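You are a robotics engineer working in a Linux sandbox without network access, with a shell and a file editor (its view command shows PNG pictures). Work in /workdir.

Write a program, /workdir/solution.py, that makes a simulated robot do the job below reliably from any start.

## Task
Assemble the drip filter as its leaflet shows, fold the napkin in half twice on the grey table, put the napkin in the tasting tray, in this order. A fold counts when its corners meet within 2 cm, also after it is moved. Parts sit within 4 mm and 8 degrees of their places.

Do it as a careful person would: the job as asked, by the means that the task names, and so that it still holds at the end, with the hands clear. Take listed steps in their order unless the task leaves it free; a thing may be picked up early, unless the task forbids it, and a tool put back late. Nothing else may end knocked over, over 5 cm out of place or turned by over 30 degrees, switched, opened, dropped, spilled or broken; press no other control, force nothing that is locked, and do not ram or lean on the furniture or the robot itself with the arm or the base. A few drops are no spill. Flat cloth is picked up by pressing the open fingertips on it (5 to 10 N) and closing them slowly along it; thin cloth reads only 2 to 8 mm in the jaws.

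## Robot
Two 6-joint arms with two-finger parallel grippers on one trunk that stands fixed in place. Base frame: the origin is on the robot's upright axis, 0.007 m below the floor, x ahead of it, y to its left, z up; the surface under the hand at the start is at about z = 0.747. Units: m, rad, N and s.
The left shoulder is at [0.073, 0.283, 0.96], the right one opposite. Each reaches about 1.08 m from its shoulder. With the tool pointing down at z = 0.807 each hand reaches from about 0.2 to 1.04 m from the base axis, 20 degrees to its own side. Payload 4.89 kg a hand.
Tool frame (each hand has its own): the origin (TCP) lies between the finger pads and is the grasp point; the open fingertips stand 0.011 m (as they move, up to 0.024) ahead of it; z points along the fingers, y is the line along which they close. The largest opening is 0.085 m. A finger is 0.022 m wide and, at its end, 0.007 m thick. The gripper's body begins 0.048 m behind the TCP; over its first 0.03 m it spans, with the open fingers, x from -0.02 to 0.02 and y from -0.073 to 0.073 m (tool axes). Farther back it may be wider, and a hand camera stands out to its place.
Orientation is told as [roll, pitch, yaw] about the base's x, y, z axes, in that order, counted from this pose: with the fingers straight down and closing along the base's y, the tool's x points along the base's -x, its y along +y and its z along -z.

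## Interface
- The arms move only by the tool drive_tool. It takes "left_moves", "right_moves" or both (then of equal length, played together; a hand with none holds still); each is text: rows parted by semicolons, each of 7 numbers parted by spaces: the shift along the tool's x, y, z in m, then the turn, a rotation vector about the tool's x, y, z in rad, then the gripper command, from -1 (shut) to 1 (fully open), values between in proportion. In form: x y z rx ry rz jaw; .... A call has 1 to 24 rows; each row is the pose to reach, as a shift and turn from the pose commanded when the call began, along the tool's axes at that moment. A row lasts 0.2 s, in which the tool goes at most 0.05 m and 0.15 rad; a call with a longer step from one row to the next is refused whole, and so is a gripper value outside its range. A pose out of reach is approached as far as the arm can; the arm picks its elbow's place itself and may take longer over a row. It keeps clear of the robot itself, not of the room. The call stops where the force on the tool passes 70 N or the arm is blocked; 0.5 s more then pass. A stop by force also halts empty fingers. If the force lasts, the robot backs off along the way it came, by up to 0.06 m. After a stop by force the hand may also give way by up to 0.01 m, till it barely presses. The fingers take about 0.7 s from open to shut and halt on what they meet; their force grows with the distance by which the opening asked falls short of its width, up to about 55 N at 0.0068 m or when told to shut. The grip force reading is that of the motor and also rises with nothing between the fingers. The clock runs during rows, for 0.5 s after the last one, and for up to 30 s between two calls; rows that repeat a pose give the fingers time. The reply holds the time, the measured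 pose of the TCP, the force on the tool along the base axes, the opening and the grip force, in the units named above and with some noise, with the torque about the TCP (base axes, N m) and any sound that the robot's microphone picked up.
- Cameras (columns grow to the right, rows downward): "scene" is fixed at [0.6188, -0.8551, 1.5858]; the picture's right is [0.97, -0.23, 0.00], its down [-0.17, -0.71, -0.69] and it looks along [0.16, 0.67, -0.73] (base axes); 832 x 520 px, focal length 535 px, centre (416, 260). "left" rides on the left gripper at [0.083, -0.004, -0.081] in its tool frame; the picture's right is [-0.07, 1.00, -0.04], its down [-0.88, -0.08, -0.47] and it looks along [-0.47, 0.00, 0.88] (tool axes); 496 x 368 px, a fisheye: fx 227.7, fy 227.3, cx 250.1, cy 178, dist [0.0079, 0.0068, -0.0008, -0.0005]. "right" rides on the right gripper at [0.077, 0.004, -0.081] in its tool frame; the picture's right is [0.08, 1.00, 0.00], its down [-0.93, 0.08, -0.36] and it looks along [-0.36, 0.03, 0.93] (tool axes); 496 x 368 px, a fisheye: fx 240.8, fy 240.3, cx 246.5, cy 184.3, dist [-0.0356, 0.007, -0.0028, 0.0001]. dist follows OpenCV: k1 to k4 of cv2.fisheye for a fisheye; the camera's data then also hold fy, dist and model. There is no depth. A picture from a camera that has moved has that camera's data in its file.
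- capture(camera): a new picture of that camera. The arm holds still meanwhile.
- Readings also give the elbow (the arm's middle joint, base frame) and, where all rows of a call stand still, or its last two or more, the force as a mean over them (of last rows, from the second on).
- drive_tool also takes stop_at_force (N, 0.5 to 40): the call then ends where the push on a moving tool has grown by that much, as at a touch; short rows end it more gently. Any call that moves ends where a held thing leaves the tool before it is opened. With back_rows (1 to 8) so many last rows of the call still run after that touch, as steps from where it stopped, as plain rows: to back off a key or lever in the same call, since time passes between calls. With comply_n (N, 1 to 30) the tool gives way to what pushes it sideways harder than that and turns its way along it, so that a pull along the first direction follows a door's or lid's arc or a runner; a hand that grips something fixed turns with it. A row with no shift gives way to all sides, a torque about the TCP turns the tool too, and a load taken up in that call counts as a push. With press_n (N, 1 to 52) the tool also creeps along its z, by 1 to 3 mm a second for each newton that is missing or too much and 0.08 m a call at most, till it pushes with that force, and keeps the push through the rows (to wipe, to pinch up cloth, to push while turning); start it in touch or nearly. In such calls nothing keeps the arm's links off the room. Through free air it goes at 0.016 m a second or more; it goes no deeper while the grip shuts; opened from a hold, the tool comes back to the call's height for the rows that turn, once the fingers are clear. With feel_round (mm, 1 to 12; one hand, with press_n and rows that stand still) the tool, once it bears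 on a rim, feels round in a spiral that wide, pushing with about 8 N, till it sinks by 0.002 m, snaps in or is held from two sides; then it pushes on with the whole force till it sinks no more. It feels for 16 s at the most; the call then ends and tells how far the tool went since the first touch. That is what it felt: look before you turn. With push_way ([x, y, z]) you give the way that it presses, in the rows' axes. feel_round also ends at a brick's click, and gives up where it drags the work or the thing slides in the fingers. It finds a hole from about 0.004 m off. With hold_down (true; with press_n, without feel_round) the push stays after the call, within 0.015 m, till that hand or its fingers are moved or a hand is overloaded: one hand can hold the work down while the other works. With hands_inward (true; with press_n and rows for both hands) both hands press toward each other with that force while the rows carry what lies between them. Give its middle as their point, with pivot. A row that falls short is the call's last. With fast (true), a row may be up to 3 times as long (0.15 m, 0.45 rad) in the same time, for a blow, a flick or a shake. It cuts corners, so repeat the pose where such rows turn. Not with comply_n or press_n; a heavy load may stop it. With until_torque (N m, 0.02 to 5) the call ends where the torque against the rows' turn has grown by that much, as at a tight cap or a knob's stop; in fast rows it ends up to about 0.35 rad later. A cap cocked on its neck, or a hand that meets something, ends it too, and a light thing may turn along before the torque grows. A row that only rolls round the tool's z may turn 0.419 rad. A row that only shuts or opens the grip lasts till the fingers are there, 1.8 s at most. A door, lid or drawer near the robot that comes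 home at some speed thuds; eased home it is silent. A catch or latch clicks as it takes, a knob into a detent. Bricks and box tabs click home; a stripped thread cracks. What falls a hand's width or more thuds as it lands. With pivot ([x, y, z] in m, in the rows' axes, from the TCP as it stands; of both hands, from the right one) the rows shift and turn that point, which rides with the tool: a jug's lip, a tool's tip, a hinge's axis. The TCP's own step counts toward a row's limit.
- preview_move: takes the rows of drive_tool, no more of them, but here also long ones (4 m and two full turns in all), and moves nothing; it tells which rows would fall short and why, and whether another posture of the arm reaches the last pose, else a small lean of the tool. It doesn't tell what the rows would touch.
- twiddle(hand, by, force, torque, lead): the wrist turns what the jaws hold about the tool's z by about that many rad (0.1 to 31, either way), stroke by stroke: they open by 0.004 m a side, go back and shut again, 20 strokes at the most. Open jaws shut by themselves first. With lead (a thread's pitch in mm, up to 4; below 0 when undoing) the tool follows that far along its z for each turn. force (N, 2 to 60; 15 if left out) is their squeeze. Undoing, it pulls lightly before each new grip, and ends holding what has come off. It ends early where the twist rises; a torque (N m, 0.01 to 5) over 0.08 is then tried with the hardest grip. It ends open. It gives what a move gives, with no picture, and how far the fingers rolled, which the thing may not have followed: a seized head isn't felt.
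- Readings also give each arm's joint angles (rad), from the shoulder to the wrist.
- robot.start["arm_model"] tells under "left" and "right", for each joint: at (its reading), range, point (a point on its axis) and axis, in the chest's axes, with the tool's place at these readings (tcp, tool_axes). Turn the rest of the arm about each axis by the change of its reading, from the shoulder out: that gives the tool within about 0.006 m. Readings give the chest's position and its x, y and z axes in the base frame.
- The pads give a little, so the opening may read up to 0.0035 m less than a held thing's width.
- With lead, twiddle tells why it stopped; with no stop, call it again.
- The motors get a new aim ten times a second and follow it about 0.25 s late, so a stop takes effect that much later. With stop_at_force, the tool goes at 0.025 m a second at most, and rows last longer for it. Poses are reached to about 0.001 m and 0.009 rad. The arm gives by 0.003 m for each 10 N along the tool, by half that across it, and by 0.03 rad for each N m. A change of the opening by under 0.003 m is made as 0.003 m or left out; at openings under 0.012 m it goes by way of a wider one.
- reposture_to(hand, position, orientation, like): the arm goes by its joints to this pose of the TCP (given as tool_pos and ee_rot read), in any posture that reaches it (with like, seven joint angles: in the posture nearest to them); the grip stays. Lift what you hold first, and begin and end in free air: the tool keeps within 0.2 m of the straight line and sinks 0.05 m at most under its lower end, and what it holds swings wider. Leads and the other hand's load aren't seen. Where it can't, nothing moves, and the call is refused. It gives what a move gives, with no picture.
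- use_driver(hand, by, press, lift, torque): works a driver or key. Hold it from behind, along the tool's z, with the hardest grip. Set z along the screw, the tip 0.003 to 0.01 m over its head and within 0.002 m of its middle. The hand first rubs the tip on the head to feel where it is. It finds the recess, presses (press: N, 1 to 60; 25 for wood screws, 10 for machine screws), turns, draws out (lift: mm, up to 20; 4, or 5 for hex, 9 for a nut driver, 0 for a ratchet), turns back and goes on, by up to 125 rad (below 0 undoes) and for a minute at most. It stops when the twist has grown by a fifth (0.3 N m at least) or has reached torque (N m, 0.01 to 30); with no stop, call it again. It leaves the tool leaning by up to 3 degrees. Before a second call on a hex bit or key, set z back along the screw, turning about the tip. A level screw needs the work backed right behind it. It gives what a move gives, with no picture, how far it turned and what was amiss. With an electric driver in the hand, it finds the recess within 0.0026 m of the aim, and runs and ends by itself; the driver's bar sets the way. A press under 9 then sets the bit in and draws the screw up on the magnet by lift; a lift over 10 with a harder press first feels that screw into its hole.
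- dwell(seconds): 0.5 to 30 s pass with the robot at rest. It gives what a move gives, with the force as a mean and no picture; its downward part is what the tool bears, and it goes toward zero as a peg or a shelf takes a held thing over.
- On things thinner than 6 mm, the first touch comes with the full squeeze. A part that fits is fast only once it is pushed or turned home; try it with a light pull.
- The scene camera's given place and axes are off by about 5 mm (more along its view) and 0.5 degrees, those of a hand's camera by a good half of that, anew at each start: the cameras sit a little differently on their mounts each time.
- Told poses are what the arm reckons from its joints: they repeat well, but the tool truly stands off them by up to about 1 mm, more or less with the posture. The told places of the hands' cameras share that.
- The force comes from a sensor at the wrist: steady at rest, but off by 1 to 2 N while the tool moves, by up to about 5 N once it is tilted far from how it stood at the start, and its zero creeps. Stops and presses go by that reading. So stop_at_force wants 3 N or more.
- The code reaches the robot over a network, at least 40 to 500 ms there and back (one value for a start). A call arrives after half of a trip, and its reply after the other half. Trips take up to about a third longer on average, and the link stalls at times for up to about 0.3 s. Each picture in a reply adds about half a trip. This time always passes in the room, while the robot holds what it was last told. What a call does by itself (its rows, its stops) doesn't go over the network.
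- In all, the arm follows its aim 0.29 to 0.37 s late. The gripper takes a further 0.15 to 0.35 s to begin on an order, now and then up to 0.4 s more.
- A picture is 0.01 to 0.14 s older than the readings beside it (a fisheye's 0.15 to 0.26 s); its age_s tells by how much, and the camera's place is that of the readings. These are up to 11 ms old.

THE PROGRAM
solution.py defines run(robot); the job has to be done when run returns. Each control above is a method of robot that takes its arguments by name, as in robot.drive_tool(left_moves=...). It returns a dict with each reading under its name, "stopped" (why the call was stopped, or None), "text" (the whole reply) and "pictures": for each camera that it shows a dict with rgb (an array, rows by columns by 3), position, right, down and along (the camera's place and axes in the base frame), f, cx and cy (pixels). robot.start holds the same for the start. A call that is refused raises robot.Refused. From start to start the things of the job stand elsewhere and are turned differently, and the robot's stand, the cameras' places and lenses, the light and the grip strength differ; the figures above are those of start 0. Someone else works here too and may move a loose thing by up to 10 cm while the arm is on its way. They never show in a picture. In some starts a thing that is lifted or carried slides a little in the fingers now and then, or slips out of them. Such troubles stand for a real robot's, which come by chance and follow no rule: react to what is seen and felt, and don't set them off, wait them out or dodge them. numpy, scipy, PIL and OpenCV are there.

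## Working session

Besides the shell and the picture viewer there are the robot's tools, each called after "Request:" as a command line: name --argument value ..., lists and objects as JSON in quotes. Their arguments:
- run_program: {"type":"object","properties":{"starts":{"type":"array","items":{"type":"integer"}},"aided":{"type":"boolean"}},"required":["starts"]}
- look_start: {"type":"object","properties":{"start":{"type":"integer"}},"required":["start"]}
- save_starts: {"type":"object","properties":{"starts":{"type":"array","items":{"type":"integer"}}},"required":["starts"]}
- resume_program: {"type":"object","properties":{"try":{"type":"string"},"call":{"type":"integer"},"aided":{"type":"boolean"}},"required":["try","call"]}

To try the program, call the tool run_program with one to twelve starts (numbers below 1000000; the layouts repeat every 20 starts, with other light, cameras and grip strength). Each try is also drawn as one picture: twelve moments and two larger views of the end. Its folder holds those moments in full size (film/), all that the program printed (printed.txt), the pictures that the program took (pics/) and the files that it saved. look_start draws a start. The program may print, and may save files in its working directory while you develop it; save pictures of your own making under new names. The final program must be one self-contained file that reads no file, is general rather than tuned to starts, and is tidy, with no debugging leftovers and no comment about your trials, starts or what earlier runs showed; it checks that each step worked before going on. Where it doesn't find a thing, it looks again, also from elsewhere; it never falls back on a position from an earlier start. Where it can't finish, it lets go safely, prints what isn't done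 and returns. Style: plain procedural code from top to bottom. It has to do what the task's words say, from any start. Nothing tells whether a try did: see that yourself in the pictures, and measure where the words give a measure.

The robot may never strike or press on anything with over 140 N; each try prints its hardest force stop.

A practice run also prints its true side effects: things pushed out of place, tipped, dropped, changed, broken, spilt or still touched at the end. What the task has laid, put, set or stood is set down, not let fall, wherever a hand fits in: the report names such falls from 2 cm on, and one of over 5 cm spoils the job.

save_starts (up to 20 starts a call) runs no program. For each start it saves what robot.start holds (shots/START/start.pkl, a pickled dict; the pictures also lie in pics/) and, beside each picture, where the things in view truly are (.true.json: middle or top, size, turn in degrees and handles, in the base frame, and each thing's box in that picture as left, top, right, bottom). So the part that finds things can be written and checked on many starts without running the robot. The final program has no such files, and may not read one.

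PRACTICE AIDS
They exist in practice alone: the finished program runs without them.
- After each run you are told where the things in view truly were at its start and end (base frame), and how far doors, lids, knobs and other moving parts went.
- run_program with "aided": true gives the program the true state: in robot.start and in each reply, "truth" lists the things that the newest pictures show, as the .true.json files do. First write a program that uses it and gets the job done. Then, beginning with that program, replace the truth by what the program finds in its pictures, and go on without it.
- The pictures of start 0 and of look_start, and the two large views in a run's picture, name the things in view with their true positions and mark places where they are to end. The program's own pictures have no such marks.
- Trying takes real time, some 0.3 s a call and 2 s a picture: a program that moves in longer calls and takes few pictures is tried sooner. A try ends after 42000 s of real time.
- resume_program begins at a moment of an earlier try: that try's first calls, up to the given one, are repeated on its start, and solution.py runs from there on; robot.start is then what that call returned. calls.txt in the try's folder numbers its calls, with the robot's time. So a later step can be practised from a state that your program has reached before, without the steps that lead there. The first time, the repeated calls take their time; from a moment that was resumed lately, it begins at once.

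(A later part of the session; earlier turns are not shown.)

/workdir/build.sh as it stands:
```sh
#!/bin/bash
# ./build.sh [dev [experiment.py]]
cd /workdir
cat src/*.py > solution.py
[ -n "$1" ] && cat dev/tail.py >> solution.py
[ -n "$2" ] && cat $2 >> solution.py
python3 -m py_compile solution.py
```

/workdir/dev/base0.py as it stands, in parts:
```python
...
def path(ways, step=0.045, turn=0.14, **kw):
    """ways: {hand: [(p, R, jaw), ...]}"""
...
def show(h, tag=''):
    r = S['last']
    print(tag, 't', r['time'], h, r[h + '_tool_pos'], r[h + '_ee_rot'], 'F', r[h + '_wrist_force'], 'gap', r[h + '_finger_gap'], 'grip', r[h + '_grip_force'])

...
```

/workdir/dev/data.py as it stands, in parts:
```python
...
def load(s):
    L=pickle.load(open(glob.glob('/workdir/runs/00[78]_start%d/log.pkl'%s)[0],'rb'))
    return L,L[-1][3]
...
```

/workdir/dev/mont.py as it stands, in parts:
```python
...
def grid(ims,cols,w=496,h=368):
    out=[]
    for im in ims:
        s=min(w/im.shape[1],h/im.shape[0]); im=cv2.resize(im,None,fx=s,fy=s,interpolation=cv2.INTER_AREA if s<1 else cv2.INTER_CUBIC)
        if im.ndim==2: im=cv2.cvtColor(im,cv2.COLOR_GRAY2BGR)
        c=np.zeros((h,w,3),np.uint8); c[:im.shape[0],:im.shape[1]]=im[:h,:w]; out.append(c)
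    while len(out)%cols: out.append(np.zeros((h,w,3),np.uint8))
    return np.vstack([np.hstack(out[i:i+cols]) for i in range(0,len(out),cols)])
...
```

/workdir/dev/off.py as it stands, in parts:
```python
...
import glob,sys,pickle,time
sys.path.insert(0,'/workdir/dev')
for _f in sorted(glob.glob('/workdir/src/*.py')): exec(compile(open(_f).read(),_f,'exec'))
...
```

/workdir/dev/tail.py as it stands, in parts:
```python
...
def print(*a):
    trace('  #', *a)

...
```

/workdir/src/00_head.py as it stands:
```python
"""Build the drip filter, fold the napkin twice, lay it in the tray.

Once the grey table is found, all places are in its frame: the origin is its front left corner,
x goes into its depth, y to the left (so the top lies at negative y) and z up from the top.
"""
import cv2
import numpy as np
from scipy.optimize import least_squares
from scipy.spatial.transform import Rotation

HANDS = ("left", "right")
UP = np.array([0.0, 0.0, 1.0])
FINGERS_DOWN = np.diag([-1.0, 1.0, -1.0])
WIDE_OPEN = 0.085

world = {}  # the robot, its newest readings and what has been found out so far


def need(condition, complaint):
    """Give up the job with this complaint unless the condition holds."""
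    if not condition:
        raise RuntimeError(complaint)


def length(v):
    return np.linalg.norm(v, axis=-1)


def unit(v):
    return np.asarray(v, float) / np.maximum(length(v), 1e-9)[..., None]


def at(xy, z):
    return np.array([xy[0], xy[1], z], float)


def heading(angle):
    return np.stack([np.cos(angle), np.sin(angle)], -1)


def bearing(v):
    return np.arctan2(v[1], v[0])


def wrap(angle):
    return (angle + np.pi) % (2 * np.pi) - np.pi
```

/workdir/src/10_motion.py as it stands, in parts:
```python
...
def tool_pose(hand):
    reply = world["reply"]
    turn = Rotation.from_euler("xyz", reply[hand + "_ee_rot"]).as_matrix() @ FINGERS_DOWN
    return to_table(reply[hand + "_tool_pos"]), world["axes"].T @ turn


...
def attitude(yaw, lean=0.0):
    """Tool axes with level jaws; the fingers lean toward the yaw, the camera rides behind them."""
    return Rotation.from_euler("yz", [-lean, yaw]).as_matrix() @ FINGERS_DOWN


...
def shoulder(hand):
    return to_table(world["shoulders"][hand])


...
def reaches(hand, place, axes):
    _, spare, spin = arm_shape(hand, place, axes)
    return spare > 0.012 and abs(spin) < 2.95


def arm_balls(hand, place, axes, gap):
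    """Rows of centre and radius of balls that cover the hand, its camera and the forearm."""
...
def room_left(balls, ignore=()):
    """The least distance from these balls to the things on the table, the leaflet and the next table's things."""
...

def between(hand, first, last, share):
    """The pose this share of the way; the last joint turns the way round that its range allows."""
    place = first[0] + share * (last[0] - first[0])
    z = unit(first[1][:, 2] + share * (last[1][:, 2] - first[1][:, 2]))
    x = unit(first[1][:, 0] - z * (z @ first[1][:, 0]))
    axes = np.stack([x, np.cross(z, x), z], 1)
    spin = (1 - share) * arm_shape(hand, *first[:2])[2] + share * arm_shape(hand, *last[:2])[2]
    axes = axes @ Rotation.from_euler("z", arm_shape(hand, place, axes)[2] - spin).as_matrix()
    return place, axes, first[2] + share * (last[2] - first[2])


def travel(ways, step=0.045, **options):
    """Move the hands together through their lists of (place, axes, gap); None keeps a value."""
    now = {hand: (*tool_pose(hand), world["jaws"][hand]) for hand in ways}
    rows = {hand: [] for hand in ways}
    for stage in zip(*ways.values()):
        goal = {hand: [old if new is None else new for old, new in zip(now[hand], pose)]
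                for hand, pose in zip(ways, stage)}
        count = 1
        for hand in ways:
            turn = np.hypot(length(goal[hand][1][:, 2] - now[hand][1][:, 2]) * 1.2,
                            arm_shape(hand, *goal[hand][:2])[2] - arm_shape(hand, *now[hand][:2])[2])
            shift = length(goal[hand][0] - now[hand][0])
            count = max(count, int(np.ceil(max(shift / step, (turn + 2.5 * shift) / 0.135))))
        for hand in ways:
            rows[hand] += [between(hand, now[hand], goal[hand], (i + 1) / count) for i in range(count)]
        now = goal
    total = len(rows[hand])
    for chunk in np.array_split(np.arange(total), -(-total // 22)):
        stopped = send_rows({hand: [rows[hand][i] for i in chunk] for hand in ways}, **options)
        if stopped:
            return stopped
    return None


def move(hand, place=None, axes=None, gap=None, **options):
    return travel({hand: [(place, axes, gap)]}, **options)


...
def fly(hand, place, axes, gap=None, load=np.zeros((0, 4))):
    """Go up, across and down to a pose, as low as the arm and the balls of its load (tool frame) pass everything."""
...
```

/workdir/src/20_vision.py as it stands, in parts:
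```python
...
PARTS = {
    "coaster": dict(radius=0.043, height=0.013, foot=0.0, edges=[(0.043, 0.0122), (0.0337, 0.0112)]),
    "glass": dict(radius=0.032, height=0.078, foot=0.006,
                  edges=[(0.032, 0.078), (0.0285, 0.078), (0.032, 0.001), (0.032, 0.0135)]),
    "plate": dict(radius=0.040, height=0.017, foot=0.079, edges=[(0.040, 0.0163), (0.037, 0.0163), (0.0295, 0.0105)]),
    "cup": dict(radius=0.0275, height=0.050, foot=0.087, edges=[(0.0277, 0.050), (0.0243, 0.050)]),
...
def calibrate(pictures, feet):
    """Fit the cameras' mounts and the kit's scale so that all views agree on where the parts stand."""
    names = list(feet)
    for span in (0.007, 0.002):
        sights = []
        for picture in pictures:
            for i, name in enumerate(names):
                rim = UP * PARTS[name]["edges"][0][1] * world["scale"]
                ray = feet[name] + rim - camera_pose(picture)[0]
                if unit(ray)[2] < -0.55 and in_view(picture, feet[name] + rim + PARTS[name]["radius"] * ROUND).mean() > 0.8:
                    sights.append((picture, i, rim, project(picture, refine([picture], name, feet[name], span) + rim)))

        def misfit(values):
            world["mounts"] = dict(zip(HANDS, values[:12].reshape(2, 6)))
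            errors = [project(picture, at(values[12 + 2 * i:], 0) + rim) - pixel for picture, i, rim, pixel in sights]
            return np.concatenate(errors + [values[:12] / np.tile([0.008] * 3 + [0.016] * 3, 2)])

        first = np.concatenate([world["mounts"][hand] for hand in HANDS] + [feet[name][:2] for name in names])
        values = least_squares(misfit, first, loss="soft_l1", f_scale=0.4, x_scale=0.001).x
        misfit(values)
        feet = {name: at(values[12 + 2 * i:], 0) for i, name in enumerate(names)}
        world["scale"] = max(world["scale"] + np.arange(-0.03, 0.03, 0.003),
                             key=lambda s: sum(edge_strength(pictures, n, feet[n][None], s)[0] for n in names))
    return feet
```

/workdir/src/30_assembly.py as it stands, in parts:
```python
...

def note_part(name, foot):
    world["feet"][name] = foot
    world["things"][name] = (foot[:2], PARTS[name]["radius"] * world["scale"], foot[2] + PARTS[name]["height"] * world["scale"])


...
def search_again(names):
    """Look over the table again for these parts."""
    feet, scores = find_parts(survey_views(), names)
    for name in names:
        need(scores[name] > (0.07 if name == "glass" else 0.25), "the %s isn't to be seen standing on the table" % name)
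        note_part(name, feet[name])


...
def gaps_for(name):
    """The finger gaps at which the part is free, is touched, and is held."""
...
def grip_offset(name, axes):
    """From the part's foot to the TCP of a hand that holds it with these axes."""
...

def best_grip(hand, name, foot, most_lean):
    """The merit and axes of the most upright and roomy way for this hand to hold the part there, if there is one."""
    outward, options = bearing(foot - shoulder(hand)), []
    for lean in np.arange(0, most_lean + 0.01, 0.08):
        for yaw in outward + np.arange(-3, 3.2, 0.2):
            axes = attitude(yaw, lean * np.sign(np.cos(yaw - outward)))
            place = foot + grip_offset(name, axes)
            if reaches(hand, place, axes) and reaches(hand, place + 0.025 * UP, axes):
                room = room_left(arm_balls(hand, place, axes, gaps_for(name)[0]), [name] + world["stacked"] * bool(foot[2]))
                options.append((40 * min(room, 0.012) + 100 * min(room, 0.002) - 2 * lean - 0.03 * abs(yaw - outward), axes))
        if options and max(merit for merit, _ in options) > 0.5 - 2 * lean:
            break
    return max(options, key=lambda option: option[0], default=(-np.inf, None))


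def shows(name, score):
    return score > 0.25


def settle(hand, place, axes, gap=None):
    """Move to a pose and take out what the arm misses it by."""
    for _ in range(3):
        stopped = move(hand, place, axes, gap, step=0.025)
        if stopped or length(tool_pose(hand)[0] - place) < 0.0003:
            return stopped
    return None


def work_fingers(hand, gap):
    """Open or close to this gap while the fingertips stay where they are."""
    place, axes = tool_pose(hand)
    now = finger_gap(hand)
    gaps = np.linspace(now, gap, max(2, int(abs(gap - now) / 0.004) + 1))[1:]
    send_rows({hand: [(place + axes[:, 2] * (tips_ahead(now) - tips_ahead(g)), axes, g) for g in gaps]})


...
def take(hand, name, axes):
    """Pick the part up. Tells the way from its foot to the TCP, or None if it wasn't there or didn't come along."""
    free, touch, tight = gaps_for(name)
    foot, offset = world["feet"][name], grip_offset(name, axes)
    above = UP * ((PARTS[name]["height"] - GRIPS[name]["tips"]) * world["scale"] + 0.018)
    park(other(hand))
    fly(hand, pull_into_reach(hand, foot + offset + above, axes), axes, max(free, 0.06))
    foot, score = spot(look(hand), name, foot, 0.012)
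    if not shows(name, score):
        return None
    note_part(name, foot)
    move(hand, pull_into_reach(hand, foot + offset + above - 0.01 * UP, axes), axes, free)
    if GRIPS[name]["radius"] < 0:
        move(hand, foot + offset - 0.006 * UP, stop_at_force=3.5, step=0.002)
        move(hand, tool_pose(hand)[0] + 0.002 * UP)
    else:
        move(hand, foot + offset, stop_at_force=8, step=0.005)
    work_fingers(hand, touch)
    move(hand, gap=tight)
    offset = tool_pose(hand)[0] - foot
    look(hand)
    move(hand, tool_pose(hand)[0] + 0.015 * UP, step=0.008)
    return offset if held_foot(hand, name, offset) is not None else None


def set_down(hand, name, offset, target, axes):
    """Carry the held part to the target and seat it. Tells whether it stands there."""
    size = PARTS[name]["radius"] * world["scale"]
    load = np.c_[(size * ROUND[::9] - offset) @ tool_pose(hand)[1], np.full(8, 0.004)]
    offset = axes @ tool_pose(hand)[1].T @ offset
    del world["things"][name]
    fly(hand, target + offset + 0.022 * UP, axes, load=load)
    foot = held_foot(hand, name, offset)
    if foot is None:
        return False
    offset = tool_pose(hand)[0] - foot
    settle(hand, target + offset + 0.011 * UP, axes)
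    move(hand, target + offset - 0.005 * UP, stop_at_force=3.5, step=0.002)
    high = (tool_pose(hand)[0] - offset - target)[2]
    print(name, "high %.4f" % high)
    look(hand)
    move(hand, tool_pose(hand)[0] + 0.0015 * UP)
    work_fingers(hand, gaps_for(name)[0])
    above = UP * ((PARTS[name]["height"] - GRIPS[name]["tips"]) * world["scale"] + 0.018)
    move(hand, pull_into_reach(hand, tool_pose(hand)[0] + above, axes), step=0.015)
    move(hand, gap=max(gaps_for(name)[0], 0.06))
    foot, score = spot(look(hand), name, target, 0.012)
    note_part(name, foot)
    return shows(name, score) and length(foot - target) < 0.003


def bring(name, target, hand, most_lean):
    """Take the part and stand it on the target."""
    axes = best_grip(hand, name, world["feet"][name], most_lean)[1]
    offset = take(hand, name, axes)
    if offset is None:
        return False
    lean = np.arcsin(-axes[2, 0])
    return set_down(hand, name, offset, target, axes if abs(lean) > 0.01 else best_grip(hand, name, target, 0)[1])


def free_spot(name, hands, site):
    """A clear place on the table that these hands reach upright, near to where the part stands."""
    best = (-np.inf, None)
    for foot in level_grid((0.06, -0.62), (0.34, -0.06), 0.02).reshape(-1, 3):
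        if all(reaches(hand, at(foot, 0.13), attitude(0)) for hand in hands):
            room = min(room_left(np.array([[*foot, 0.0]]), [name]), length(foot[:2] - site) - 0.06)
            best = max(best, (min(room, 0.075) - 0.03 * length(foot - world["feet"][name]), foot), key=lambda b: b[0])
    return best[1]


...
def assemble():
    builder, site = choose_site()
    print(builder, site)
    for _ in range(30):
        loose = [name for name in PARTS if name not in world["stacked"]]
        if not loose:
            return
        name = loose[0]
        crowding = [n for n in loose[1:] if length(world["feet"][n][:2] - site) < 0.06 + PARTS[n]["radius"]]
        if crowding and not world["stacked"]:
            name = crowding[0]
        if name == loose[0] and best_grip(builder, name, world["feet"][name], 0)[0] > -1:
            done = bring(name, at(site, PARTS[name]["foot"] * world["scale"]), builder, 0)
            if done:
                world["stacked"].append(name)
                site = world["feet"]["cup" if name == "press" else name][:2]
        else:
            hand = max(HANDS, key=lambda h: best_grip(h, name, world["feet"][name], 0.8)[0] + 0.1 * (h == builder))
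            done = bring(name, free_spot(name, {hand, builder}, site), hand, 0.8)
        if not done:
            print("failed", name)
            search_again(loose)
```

```bash
cd /workdir && grep -v "view_from" runs/009_start20/trace.txt | head -95 | cut -c1-190; grep -n "70" runs/009_start20/trace.txt | grep -i "force\|N" | grep -v "F\[.*\] $" | head -3 | cut -c1-250; tail -1 runs/009_start20/trace.txt; du -sh runs/009*
```

```text
1 2s find_table<survey L [0.6801 0.2203 0.3546] g0.0850 F[-0.3, 0.3, 0.4] R [ 0.6802 -0.3797  0.3546] g0.0850 F[0.3, 0.5, -0.3] 
2 pic 0 left look<look<find_table
3 pic 1 right look<look<find_table
4 6s find_table<survey R [ 0.082  -0.485   0.0492] g0.0000 F[0.3, 1.1, 0.0] 
5 8s find_table<survey R [ 0.0819 -0.4852  0.026 ] g0.0000 F[0.0, 0.6, 0.2] stopped in row 10 (right hand): the force on the tool changed by as much as was asked; the commanded pose now lies
6 10s find_table<survey R [ 0.0818 -0.484   0.1198] g0.0000 F[0.6, 0.1, -0.7] 
MARK assemble0 25
  # left [ 0.39 -0.12]
26 64s fly<take:glass<bring L [ 0.2824 -0.1319  0.139 ] g0.0823 F[-0.2, 0.0, 0.5] 
27 67s fly<take:glass<bring L [ 0.3575 -0.0703  0.1121] g0.0792 F[0.2, 0.2, 0.8] 
28 pic 10 left look<look<take
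29 68s take:glass<bring:glass<assemble L [ 0.3575 -0.0702  0.1027] g0.0792 F[0.0, -0.1, 0.9] 
30 70s take:glass<bring:glass<assemble L [ 0.3576 -0.0711  0.0641] g0.0792 F[-0.2, 0.2, 0.5] 
31 72s work_fingers<take:glass<bring L [ 0.3579 -0.0712  0.0695] g0.0624 F[0.2, -0.3, -0.3] 
32 73s take:glass<bring:glass<assemble L [ 0.3578 -0.0711  0.0695] g0.0612 F[-0.3, 0.0, -0.1] 
33 pic 11 left look<look<take
34 75s take:glass<bring:glass<assemble L [ 0.3572 -0.071   0.0846] g0.0612 F[0.2, -0.2, -2.1] 
35 pic 12 left look<look<held_foot
36 77s fly<set_down:glass<bring L [ 0.261  -0.1611  0.0918] g0.0612 F[-0.6, 0.6, -2.0] 
37 pic 13 left look<look<held_foot
38 78s settle<set_down:glass<bring L [ 0.2597 -0.1603  0.0801] g0.0612 F[-0.5, -0.6, -1.1] 
39 79s settle<set_down:glass<bring L [ 0.2599 -0.1605  0.0802] g0.0612 F[-0.3, -0.4, -1.5] 
40 80s settle<set_down:glass<bring L [ 0.2603 -0.1616  0.0805] g0.0612 F[-0.3, 0.1, -1.1] 
41 82s set_down:glass<bring:glass<assemble L [ 0.2601 -0.161   0.0698] g0.0612 F[0.1, -0.4, -1.7] stopped in row 9 (left hand): the force on the tool changed by as much as was asked; the com
  # glass high 0.0003
42 pic 14 left look<look<set_down
43 83s set_down:glass<bring:glass<assemble L [ 0.2605 -0.1609  0.0711] g0.0612 F[0.3, 0.1, -1.8] 
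44 85s work_fingers<set_down:glass<bring L [ 0.2607 -0.1611  0.0657] g0.0780 F[0.1, -0.3, 0.6] 
45 86s set_down:glass<bring:glass<assemble L [ 0.2603 -0.161   0.113 ] g0.0780 F[-0.5, -0.1, 0.3] 
46 87s set_down:glass<bring:glass<assemble L [ 0.2603 -0.161   0.113 ] g0.0780 F[-0.3, 0.0, 0.3] 
47 pic 15 left look<look<set_down
48 90s fly<take:coaster<bring L [ 0.3686 -0.3524  0.0534] g0.0601 F[-0.2, -0.2, 0.9] 
49 pic 16 left look<look<take
50 91s take:coaster<bring:coaster<assemble L [ 0.3692 -0.3516  0.0429] g0.0320 F[-0.4, -0.5, 0.4] 
51 94s take:coaster<bring:coaster<assemble L [ 0.3693 -0.3517  0.0294] g0.0320 F[-0.2, -0.4, 0.7] stopped in row 10 (left hand): the force on the tool changed by as much as was asked; the co
52 95s take:coaster<bring:coaster<assemble L [ 0.3689 -0.3521  0.0314] g0.0320 F[0.1, -0.5, 0.4] 
53 97s work_fingers<take:coaster<bring L [ 0.3693 -0.3523  0.0298] g0.0464 F[0.0, -0.2, 0.8] 
54 98s take:coaster<bring:coaster<assemble L [ 0.3693 -0.3523  0.0296] g0.0550 F[-0.2, -0.2, 0.0] 
55 pic 17 left look<look<take
56 99s take:coaster<bring:coaster<assemble L [ 0.3691 -0.3522  0.0438] g0.0550 F[-0.1, -0.4, -0.2] 
57 pic 18 left look<look<held_foot
58 102s fly<set_down:coaster<bring L [ 0.2783 -0.3194  0.0514] g0.0550 F[-0.1, -0.2, 0.3] 
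59 pic 19 left look<look<held_foot
60 103s settle<set_down:coaster<bring L [ 0.2775 -0.3189  0.0413] g0.0550 F[0.0, 0.0, 0.3] 
61 104s settle<set_down:coaster<bring L [ 0.2773 -0.32    0.0399] g0.0550 F[-0.4, -0.5, 0.1] 
62 104s settle<set_down:coaster<bring L [ 0.2772 -0.3199  0.041 ] g0.0550 F[-0.1, -0.9, 0.2] 
63 107s set_down:coaster<bring:coaster<assemble L [ 0.2777 -0.3196  0.0285] g0.0554 F[-0.2, -0.4, 0.4] stopped in row 9 (left hand): the force on the tool changed by as much as was asked; th
  # coaster high -0.0011
64 pic 20 left look<look<set_down
65 108s set_down:coaster<bring:coaster<assemble L [ 0.277  -0.3191  0.0296] g0.0554 F[-0.2, -0.3, 0.0] 
66 110s work_fingers<set_down:coaster<bring L [ 0.2767 -0.3191  0.0331] g0.0324 F[0.0, -0.6, 0.4] 
67 112s set_down:coaster<bring:coaster<assemble L [ 0.2765 -0.3189  0.0577] g0.0324 F[0.1, -0.1, 0.1] 
68 113s set_down:coaster<bring:coaster<assemble L [ 0.2766 -0.319   0.058 ] g0.0605 F[0.2, -0.6, -0.1] 
69 pic 21 left look<look<set_down
70 115s fly<take:coaster<bring L [ 0.2785 -0.3187  0.052 ] g0.0605 F[0.1, -0.3, 0.7] 
71 pic 22 left look<look<take
72 116s take:coaster<bring:coaster<assemble L [ 0.2786 -0.3188  0.0425] g0.0324 F[-0.1, 0.1, 0.2] 
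73 119s take:coaster<bring:coaster<assemble L [ 0.2783 -0.3186  0.0286] g0.0324 F[0.4, -0.4, 0.7] stopped in row 10 (left hand): the force on the tool changed by as much as was asked; the co
74 120s take:coaster<bring:coaster<assemble L [ 0.278  -0.3187  0.0307] g0.0324 F[-0.5, -0.1, 0.4] 
75 122s work_fingers<take:coaster<bring L [ 0.2782 -0.3186  0.0289] g0.0464 F[0.3, 0.6, 1.6] 
76 123s take:coaster<bring:coaster<assemble L [ 0.2781 -0.3186  0.0286] g0.0554 F[-0.1, 0.3, 0.2] 
77 pic 23 left look<look<take
78 124s take:coaster<bring:coaster<assemble L [ 0.2784 -0.3186  0.0439] g0.0554 F[-0.6, -0.3, 0.0] 
79 pic 24 left look<look<held_foot
80 128s fly<set_down:coaster<bring L [ 0.3902 -0.1203  0.0508] g0.0554 F[0.0, -0.3, 0.4] 
81 pic 25 left look<look<held_foot
82 129s settle<set_down:coaster<bring L [ 0.389  -0.1204  0.0401] g0.0554 F[-0.1, -0.6, 0.0] 
83 130s settle<set_down:coaster<bring L [ 0.3884 -0.1211  0.039 ] g0.0554 F[-0.2, 0.0, 0.2] 
84 131s settle<set_down:coaster<bring L [ 0.389  -0.1204  0.04  ] g0.0554 F[0.0, 0.0, -0.2] 
85 133s set_down:coaster<bring:coaster<assemble L [ 0.3891 -0.1209  0.0262] g0.0554 F[-0.4, -0.1, 1.5] stopped in row 9 (left hand): the force on the tool changed by as much as was asked; th
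  # coaster high -0.0024
86 pic 26 left look<look<set_down
87 134s set_down:coaster<bring:coaster<assemble L [ 0.3893 -0.1208  0.0271] g0.0554 F[-0.4, 0.1, 0.4] 
88 137s work_fingers<set_down:coaster<bring L [ 0.3884 -0.1207  0.0311] g0.0320 F[0.0, -0.1, 0.2] 
89 138s set_down:coaster<bring:coaster<assemble L [ 0.3887 -0.1205  0.0556] g0.0320 F[-0.1, 0.2, 0.0] 
90 139s set_down:coaster<bring:coaster<assemble L [ 0.3887 -0.1206  0.0557] g0.0601 F[-0.1, 0.4, 0.1] 
91 pic 27 left look<look<set_down
92 141s fly<take:glass<bring L [ 0.2595 -0.1603  0.1117] g0.0784 F[0.2, -0.4, 0.5] 
93 pic 28 left look<look<take
94 143s take:glass<bring:glass<assemble L [ 0.2618 -0.1598  0.1015] g0.0784 F[-0.2, -0.2, 0.3] 
95 145s take:glass<bring:glass<assemble L [ 0.2595 -0.1596  0.0648] g0.0784 F[-0.2, 0.1, 0.5] 
96 146s work_fingers<take:glass<bring L [ 0.2593 -0.1596  0.0695] g0.0628 F[0.0, -0.3, -0.1] 
97 148s take:glass<bring:glass<assemble L [ 0.2591 -0.1598  0.0696] g0.0612 F[0.1, -0.3, 0.2] 
98 pic 29 left look<look<take
99 149s take:glass<bring:glass<assemble L [ 0.2596 -0.1601  0.0846] g0.0612 F[-0.1, 0.1, -2.2] 
100 pic 30 left look<look<held_foot
101 151s fly<set_down:glass<bring L [ 0.3885 -0.1195  0.097 ] g0.0612 F[-0.3, -0.1, -1.7] 
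102 pic 31 left look<look<held_foot
103 152s settle<set_down:glass<bring L [ 0.3882 -0.1205  0.0873] g0.0612 F[0.0, -0.3, -1.6] 
104 153s settle<set_down:glass<bring L [ 0.3879 -0.119   0.0867] g0.0612 F[-0.1, -0.1, -1.8] 
105 154s settle<set_down:glass<bring L [ 0.3872 -0.1202  0.086 ] g0.0612 F[0.2, -0.2, -1.9] 
106 156s set_down:glass<bring:glass<assemble L [ 0.3884 -0.1201  0.0755] g0.0612 F[0.0, 0.2, -0.9] stopped in row 8 (left hand): the force on the tool changed by as much as was asked; the co
  # glass high 0.0001
107 pic 32 left look<look<set_down
108 158s set_down:glass<bring:glass<assemble L [ 0.3885 -0.1199  0.0768] g0.0612 F[-0.1, -0.1, -1.7] 
395:380 718s take:plate<bring:plate<assemble L [ 0.1242 -0.1744  0.0352] g0.0608 F[-0.4, 0.1, 0.4] stopped in row 1 (left hand): the force on the tool passed its limit at 70 N (the readings are from after the stop); the commanded pose is now the meas
cpu 134
257M	runs/009_start20
```

```bash
cd /workdir && grep -v "view_from" runs/009_start20/trace.txt | sed -n 96,135p | cut -c1-150; grep "^5 \|^380 " runs/009_start20/trace.txt; cat > dev/show.py <<'EOF'
# python3 dev/show.py RUNDIRGLOB cols i j k ...  -> tmp/a.png
import sys,glob,pickle,cv2,numpy as np
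sys.path.insert(0,'/workdir/dev'); from mont import grid
d=sorted(glob.glob('/workdir/runs/%s*'%sys.argv[1]))[-1]
fs=sorted(glob.glob(d+'/pics/*.png')); fs=[f for f in fs if '/000_' not in f]
L=pickle.load(open(d+'/log.pkl','rb'))
ids=[int(i) for i in sys.argv[3:]] or range(len(L))
ims=[]
for i in ids:
    im=np.ascontiguousarray(L[i]['pic']['rgb'][:,:,::-1]); cv2.putText(im,'%d %s'%(i,L[i]['where'][-30:]),(5,15),0,.45,(0,255,255)); ims.append(im)
cv2.imwrite('/workdir/tmp/a.png',grid(ims,int(sys.argv[2])))
EOF
python3 dev/show.py 009 3 30 31 33 34 35 36
```

```text
109 159s work_fingers<set_down:glass<bring L [ 0.3889 -0.1196  0.0719] g0.0780 F[0.1, -0.4, 0.5] 
110 161s set_down:glass<bring:glass<assemble L [ 0.3886 -0.1198  0.1188] g0.0780 F[0.4, 0.3, -0.3] 
111 162s set_down:glass<bring:glass<assemble L [ 0.3885 -0.1199  0.1188] g0.0780 F[0.1, 0.2, -0.2] 
112 pic 33 left look<look<set_down
113 164s fly<take:plate<bring L [ 0.1102 -0.1741  0.0556] g0.0601 F[0.1, 0.0, 0.6] 
114 pic 34 left look<look<take
115 166s take:plate<bring:plate<assemble L [ 0.1109 -0.1729  0.0442] g0.0452 F[0.3, 0.4, 0.2] 
116 168s take:plate<bring:plate<assemble L [ 0.1115 -0.1733  0.0341] g0.0452 F[0.4, -0.2, 0.9] stopped in row 8 (left hand): the force on the tool cha
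117 169s take:plate<bring:plate<assemble L [ 0.1118 -0.1733  0.0361] g0.0452 F[-0.2, 0.2, 0.5] 
118 171s work_fingers<take:plate<bring L [ 0.1115 -0.1733  0.0339] g0.0538 F[-0.4, -0.2, 0.4] 
119 172s take:plate<bring:plate<assemble L [ 0.1115 -0.1733  0.0343] g0.0620 F[-0.1, 0.4, 0.9] 
120 pic 35 left look<look<take
121 173s take:plate<bring:plate<assemble L [ 0.1114 -0.1731  0.0495] g0.0620 F[-0.5, 0.1, -0.1] 
122 pic 36 left look<look<held_foot
123 176s fly<set_down:plate<bring L [ 0.3908 -0.119   0.1314] g0.0620 F[0.0, -0.5, 0.2] 
124 pic 37 left look<look<held_foot
  # failed plate
142 225s fly<take:plate<bring L [ 0.113  -0.1733  0.0543] g0.0601 F[0.0, -0.1, 0.1] 
143 pic 45 left look<look<take
144 226s take:plate<bring:plate<assemble L [ 0.1134 -0.1726  0.0448] g0.0449 F[0.0, -0.2, 0.5] 
145 229s take:plate<bring:plate<assemble L [ 0.1139 -0.1727  0.0344] g0.0449 F[0.0, -0.2, 1.4] stopped in row 8 (left hand): the force on the tool cha
146 230s take:plate<bring:plate<assemble L [ 0.114  -0.1728  0.0361] g0.0449 F[-0.8, -0.2, 0.6] 
147 231s work_fingers<take:plate<bring L [ 0.1139 -0.1727  0.0341] g0.0538 F[-0.3, 0.0, 1.0] 
148 232s take:plate<bring:plate<assemble L [ 0.1139 -0.1729  0.0345] g0.0620 F[0.1, 0.1, 1.2] 
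149 pic 46 left look<look<take
150 234s take:plate<bring:plate<assemble L [ 0.1139 -0.1726  0.0496] g0.0620 F[0.8, 0.1, 0.1] 
151 pic 47 left look<look<held_foot
152 237s fly<set_down:plate<bring L [ 0.3905 -0.1204  0.1319] g0.0620 F[-0.2, 0.0, 0.2] 
153 pic 48 left look<look<held_foot
  # failed plate
171 287s fly<take:plate<bring L [ 0.1141 -0.1739  0.0541] g0.0605 F[-0.1, 0.2, 0.4] 
172 pic 56 left look<look<take
173 288s take:plate<bring:plate<assemble L [ 0.1142 -0.1734  0.0447] g0.0452 F[0.3, -0.4, 0.0] 
174 291s take:plate<bring:plate<assemble L [ 0.1153 -0.1728  0.0341] g0.0452 F[-0.3, -0.1, 1.1] stopped in row 8 (left hand): the force on the tool ch
175 292s take:plate<bring:plate<assemble L [ 0.1146 -0.1727  0.0361] g0.0452 F[0.4, 0.2, 0.3] 
176 293s work_fingers<take:plate<bring L [ 0.1146 -0.1726  0.0344] g0.0542 F[-0.5, 0.3, 3.1] 
177 294s take:plate<bring:plate<assemble L [ 0.1145 -0.1726  0.0345] g0.0624 F[-0.4, 0.2, 1.2] 
178 pic 57 left look<look<take
179 296s take:plate<bring:plate<assemble L [ 0.1149 -0.173   0.0499] g0.0624 F[-0.3, -0.1, -0.1] 
180 pic 58 left look<look<held_foot
5 8s find_table<survey R [ 0.0819 -0.4852  0.026 ] g0.0000 F[0.0, 0.6, 0.2] stopped in row 10 (right hand): the force on the tool changed by as much as was asked; the commanded pose now lies on the row's line, as far along as the tool got
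380 718s take:plate<bring:plate<assemble L [ 0.1242 -0.1744  0.0352] g0.0608 F[-0.4, 0.1, 0.4] stopped in row 1 (left hand): the force on the tool passed its limit at 70 N (the readings are from after the stop); the commanded pose is now the measured one
```

View /workdir/tmp/a.png

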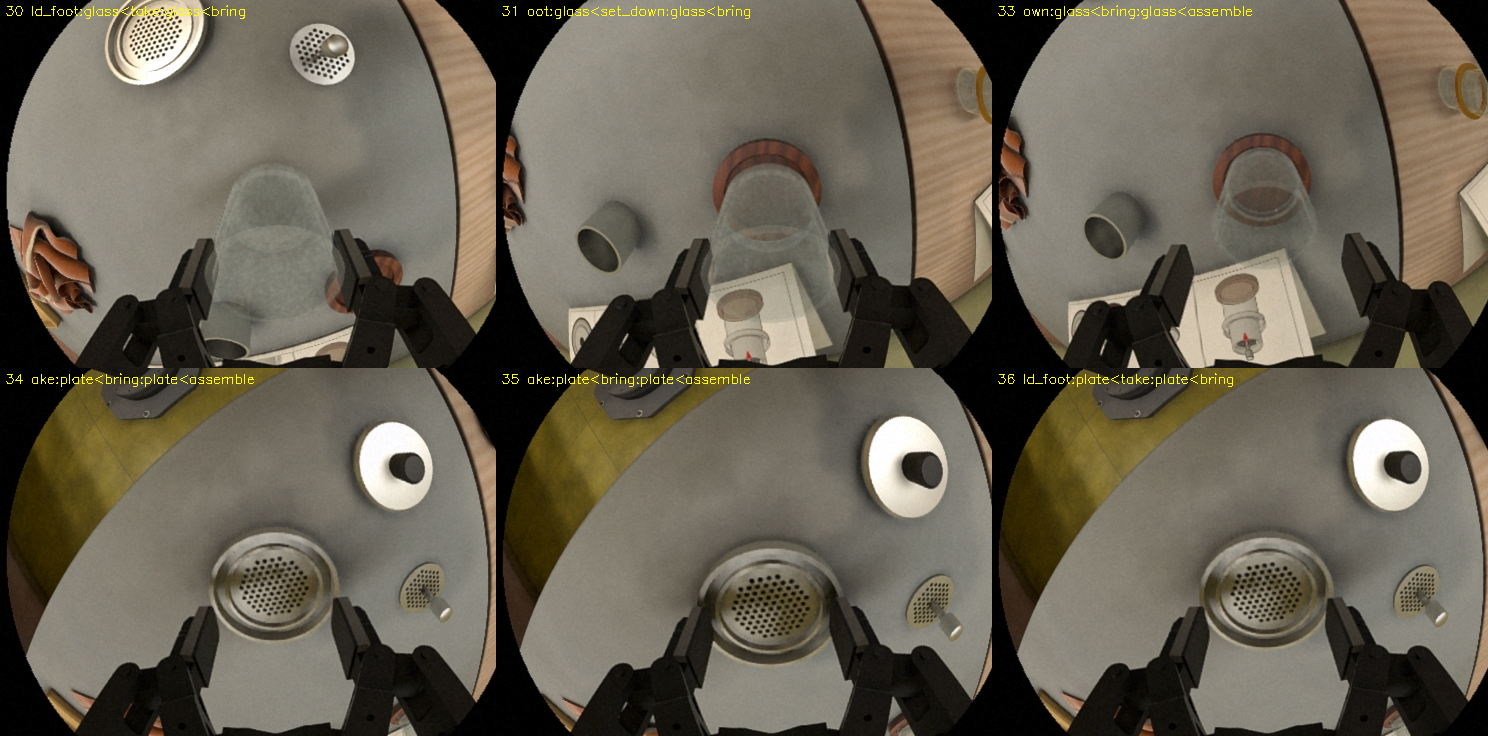

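```bash
cd /workdir && cat > solution.py <<'EOF'
import numpy as np
def run(robot):
    out=[]
    p0=np.array(robot.start['left_tool_pos']); cmd=np.zeros(3)
    def go(d,n=1,**kw):
        nonlocal cmd
        r=robot.drive_tool(left_moves='; '.join(['%f %f %f 0 0 0 1'%(-d[0],d[1],-d[2])]*n),**kw)
        cmd=cmd+d
        out.append('%s n%d err %s rot %s'%(np.round(cmd*1000,1),n,np.round((np.array(r['left_tool_pos'])-p0-cmd)*1000,1),r['left_ee_rot']))
    go([0.04,0,-0.02]); go([0.04,0,-0.02]); go([0.04,0,-0.02])
    for i in range(4): go([0,0,0])
    for i in range(3): go([0,0,0],6)
    for i in range(10): go([0.0002,0,0])
    for i in range(6): go([-0.0002,0,0])
    for i in range(4): go([0,0,0.01]); go([0,0,-0.01])
    for i in range(2): go([0,0,0.01],6); go([0,0,-0.01],6)
    for i in range(6): go([0,0,-0.001])
    open('out.txt','w').write('\n'.join(out))
EOF
```

```text
(no output)
```

Request:
run_program --starts '[20]' --aided true

```text
start 20: the program ran to its end; ended at 48 s after 44 calls; force stops 0; side effects: none; picture: runs/010_start20/film.png
truly, at the start (base frame, m): coaster middle [0.932, 0.117, 0.753], turned -28.0 degrees; tasting glass middle [0.859, 0.391, 0.785], turned -75.0 degrees; filter plate middle [0.64, 0.238, 0.755], turned 139.0 degrees; filter cup middle [0.915, 0.199, 0.771], turned -176.0 degrees; filter press middle [0.691, 0.343, 0.766], turned 3.0 degrees; filter lid middle [0.594, 0.333, 0.76], turned 37.0 degrees; napkin middle [0.814, -0.053, 0.763], its own corners [[0.787, -0.008, 0.748], [0.835, 0.042, 0.764], [0.899, -0.027, 0.749], [0.724, -0.156, 0.748]], 31% lying open; grey table top [0.942, -0.001, 0.747], turned -78.0 degrees; tasting tray top [0.867, -0.36, 0.752], turned -78.0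 degrees; tower lid middle [0.572, 0.465, 0.761], turned -71.0 degrees; drip spreader middle [0.684, 0.545, 0.756], turned -84.0 degrees; water vessel middle [0.606, 0.595, 0.787], turned -111.0 degrees; coffee cylinder middle [0.828, 0.562, 0.776], turned -54.0 degrees
truly, at the end (base frame, m): coaster middle [0.932, 0.117, 0.753], turned -28.0 degrees; tasting glass middle [0.859, 0.391, 0.785], turned -75.0 degrees; filter plate middle [0.64, 0.238, 0.755], turned 139.0 degrees; filter cup middle [0.915, 0.199, 0.771], turned -176.0 degrees; filter press middle [0.691, 0.343, 0.766], turned 3.0 degrees; filter lid middle [0.594, 0.333, 0.76], turned 37.0 degrees; napkin middle [0.814, -0.053, 0.763], its own corners [[0.787, -0.008, 0.748], [0.835, 0.042, 0.764], [0.899, -0.027, 0.749], [0.724, -0.156, 0.748]], 31% lying open; grey table top [0.942, -0.001, 0.747], turned -78.0 degrees; tasting tray top [0.867, -0.36, 0.752], turned -78.0 degrees; tower lid middle [0.572, 0.465, 0.761], turned -71.0 degrees; drip spreader middle [0.684, 0.545, 0.756], turned -84.0 degrees; coffee cylinder middle [0.828, 0.562, 0.776], turned -54.0 degrees; water vessel middle [0.606, 0.595, 0.787], turned -111.0 degrees; ceramic filter middle [0.678, 0.619, 0.786], turned -95.0 degrees; drip filter leaflet middle [1.123, 0.179, 0.881], turned -76.0 degrees; drip flask middle [0.797, 0.647, 0.779], turned -123.0 degrees
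```

```bash
cd /workdir && cat runs/010_start20/out.txt
```

```text
[ 40.   0. -20.] n1 err [ 0.2  0.2 -0.1] rot [0.0, 0.002, 0.0]
[ 80.   0. -40.] n1 err [0.2 0.  0.3] rot [0.0, 0.004, 0.0]
[120.   0. -60.] n1 err [-0.4  0.2  0.2] rot [0.0, 0.004, 0.0]
[120.   0. -60.] n1 err [-0.4  0.2 -0.4] rot [0.0, 0.002, 0.0]
[120.   0. -60.] n1 err [-0.4  0.2 -0.4] rot [0.0, 0.002, 0.0]
[120.   0. -60.] n1 err [-0.4  0.2 -0.4] rot [0.0, 0.002, 0.0]
[120.   0. -60.] n1 err [-0.4  0.2 -0.4] rot [0.0, 0.002, 0.0]
[120.   0. -60.] n6 err [-0.4  0.2 -0.4] rot [0.0, 0.002, 0.0]
[120.   0. -60.] n6 err [-0.4  0.2 -0.4] rot [0.0, 0.002, 0.0]
[120.   0. -60.] n6 err [-0.4  0.2 -0.4] rot [0.0, 0.002, 0.0]
[120.2   0.  -60. ] n1 err [-0.6  0.2 -0.4] rot [0.0, 0.002, 0.0]
[120.4   0.  -60. ] n1 err [-0.1  0.1 -0.4] rot [0.0, 0.002, 0.0]
[120.6   0.  -60. ] n1 err [-0.3  0.2 -0.4] rot [0.0, 0.002, 0.0]
[120.8   0.  -60. ] n1 err [-0.5  0.2 -0.4] rot [0.0, 0.002, 0.0]
[121.   0. -60.] n1 err [-0.7  0.2 -0.4] rot [0.0, 0.002, 0.0]
[121.2   0.  -60. ] n1 err [ 0.2 -0.1 -0.6] rot [0.0, 0.002, 0.0]
[121.4   0.  -60. ] n1 err [ 0.  -0.1 -0.6] rot [0.0, 0.002, 0.0]
[121.6   0.  -60. ] n1 err [-0.2 -0.1 -0.6] rot [0.0, 0.002, 0.0]
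[121.8   0.  -60. ] n1 err [-0.4 -0.1 -0.6] rot [0.0, 0.002, 0.0]
[122.   0. -60.] n1 err [-0.6 -0.1 -0.6] rot [0.0, 0.002, 0.0]
[121.8   0.  -60. ] n1 err [-0.4 -0.1 -0.6] rot [0.0, 0.002, 0.0]
[121.6   0.  -60. ] n1 err [-0.2 -0.1 -0.6] rot [0.0, 0.002, 0.0]
[121.4   0.  -60. ] n1 err [ 0.  -0.1 -0.6] rot [0.0, 0.002, 0.0]
[121.2   0.  -60. ] n1 err [ 0.2 -0.1 -0.6] rot [0.0, 0.002, 0.0]
[121.   0. -60.] n1 err [ 0.4 -0.1 -0.6] rot [0.0, 0.002, 0.0]
[120.8   0.  -60. ] n1 err [-0.3  0.1 -0.4] rot [0.0, 0.002, 0.0]
[120.8   0.  -50. ] n1 err [-0.7  0.4 -0.3] rot [0.0, 0.002, 0.0]
[120.8   0.  -60. ] n1 err [-0.2  0.3 -0.4] rot [0.0, 0.002, 0.0]
[120.8   0.  -50. ] n1 err [-0.3  0.2 -0.5] rot [0.0, 0.002, 0.0]
[120.8   0.  -60. ] n1 err [-0.2  0.3 -0.6] rot [0.0, 0.002, 0.0]
[120.8   0.  -50. ] n1 err [-0.5  0.5 -0.4] rot [0.0, 0.002, 0.0]
[120.8   0.  -60. ] n1 err [-0.2  0.2  0.2] rot [0.0, 0.0, 0.0]
[120.8   0.  -50. ] n1 err [-0.2  0.3 -0.4] rot [0.0, 0.002, 0.0]
[120.8   0.  -60. ] n1 err [-0.3  0.2  0.3] rot [0.0, 0.0, 0.0]
[120.8   0.  -50. ] n6 err [-0.3  0.1 -0.5] rot [0.0, 0.002, 0.0]
[120.8   0.  -60. ] n6 err [-0.4  0.4  0.1] rot [0.0, 0.002, 0.0]
[120.8   0.  -50. ] n6 err [-0.4  0.3 -0.6] rot [0.0, 0.002, 0.0]
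[120.8   0.  -60. ] n6 err [-0.4  0.5  0.2] rot [0.0, 0.002, 0.0]
[120.8   0.  -61. ] n1 err [-0.4  0.4  0.1] rot [0.0, 0.002, 0.0]
[120.8   0.  -62. ] n1 err [-0.4  0.5 -0.1] rot [0.0, 0.002, 0.0]
[120.8   0.  -63. ] n1 err [-0.4  0.3  0.2] rot [0.0, 0.002, 0.0]
[120.8   0.  -64. ] n1 err [-0.4  0.3  0.1] rot [0.0, 0.002, 0.0]
[120.8   0.  -65. ] n1 err [-0.3  0.4  0.1] rot [0.0, 0.002, 0.0]
[120.8   0.  -66. ] n1 err [-0.4  0.3  0. ] rot [0.0, 0.002, 0.0]
```

```bash
cd /workdir && python3 - <<'EOF'
p='src/30_assembly.py'; s=open(p).read()
a=s.index('def best_grip'); b=s.index('def shows')
s=s[:a]+'''def best_grip(hand, name, foot, leans):
    """The merit and axes of the most upright and roomy way for this hand to hold the part there, if there is one."""
    outward, best = bearing(foot - shoulder(hand)), (-np.inf, None)
    for lean in sorted(leans, key=abs):
        for turn in np.arange(-3, 3.1, 0.2) if best[0] < 0.6 - 2 * abs(lean) else ():
            axes = attitude(outward + turn, lean)
            place = foot + grip_offset(name, axes)
            if reaches(hand, place, axes) and reaches(hand, place + 0.025 * UP, axes):
                room = room_left(arm_balls(hand, place, axes, gaps_for(name)[0]), [name] + world["stacked"] * bool(foot[2]))
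                merit = 40 * min(room, 0.012) + 100 * min(room, 0.002) - 2 * abs(lean) - 0.02 * abs(turn)
                best = max(best, (merit, axes), key=first)
    return best


'''+s[b:]
a=s.index('def settle'); b=s.index('def work_fingers')
s=s[:a]+s[b:]
s=s.replace("    settle(hand, target + offset + 0.011 * UP, axes)","    move(hand, target + offset + (sink + 0.003) * UP, axes)")
s=s.replace("    fly(hand, target + offset + 0.022 * UP, axes, load=load)","""    sink = 0.047 * world["scale"] if name == "press" and target[2] else 0.007
    fly(hand, target + offset + (sink + 0.015) * UP, axes, load=load)""")
s=s.replace("        move(hand, tool_pose(hand)[0] + 0.002 * UP)\n","")
s=s.replace("    move(hand, tool_pose(hand)[0] + 0.0015 * UP)\n","")
a=s.index('def bring'); b=s.index('def free_spot')
s=s[:a]+'''def bring(name, target, hand, axes):
    """Take the part and stand it on the target."""
    offset = take(hand, name, axes)
    return offset is not None and set_down(hand, name, offset, target, best_grip(hand, name, target, [np.arcsin(-axes[2, 0])])[1])


'''+s[b:]
a=s.index('        if name == loose[0] and best_grip'); 
s=s[:a]+'''        merit, axes = best_grip(builder, name, world["feet"][name], np.linspace(-0.16, 0.16, 5) * (name != "press"))
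        if name == loose[0] and merit > -0.5:
            done = bring(name, at(site, PARTS[name]["foot"] * world["scale"]), builder, axes)
            if done:
                world["stacked"].append(name)
                site = world["feet"]["cup" if name == "press" else name][:2]
        else:
            grips = {hand: best_grip(hand, name, world["feet"][name], np.linspace(-0.8, 0.8, 21)) for hand in HANDS}
            hand = max(HANDS, key=lambda h: grips[h][0] + 0.1 * (h == builder))
            done = bring(name, free_spot(name, {hand, builder}, site), hand, grips[hand][1])
        if not done:
            print("failed", name)
            world["fails"] = world.get("fails", 0) + 1
            need(world["fails"] < 3, "too many")
            search_again(loose)


'''
s=s.replace("key=lambda option: option[0]","key=first").replace("key=lambda b: b[0]","key=first")
s=s.replace('''    note_part(name, foot)
    return shows(name''','''    note_part(name, foot)
    print(name, "after", foot - target, score)
    return shows(name''')
open(p,'w').write(s)
p='src/10_motion.py'; s=open(p).read()
s=s.replace("key=lambda option: option[0]","key=first").replace("first, last, share","start, end, share")
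a=s.index('def between'); b=s.index('def travel')
s=s[:a]+s[a:b].replace('first[','start[').replace('last[','end[')+s[b:]
open(p,'w').write(s)
p='src/20_vision.py'; s=open(p).read()
s=s.replace("first = np.concatenate","guess = np.concatenate").replace("misfit, first,","misfit, guess,")
open(p,'w').write(s)
open('src/00_head.py','a').write('''def first(items):
    return items[0]


''')
EOF
./build.sh dev; rm -rf runs/009*/pics
```

```text
(no output)
```

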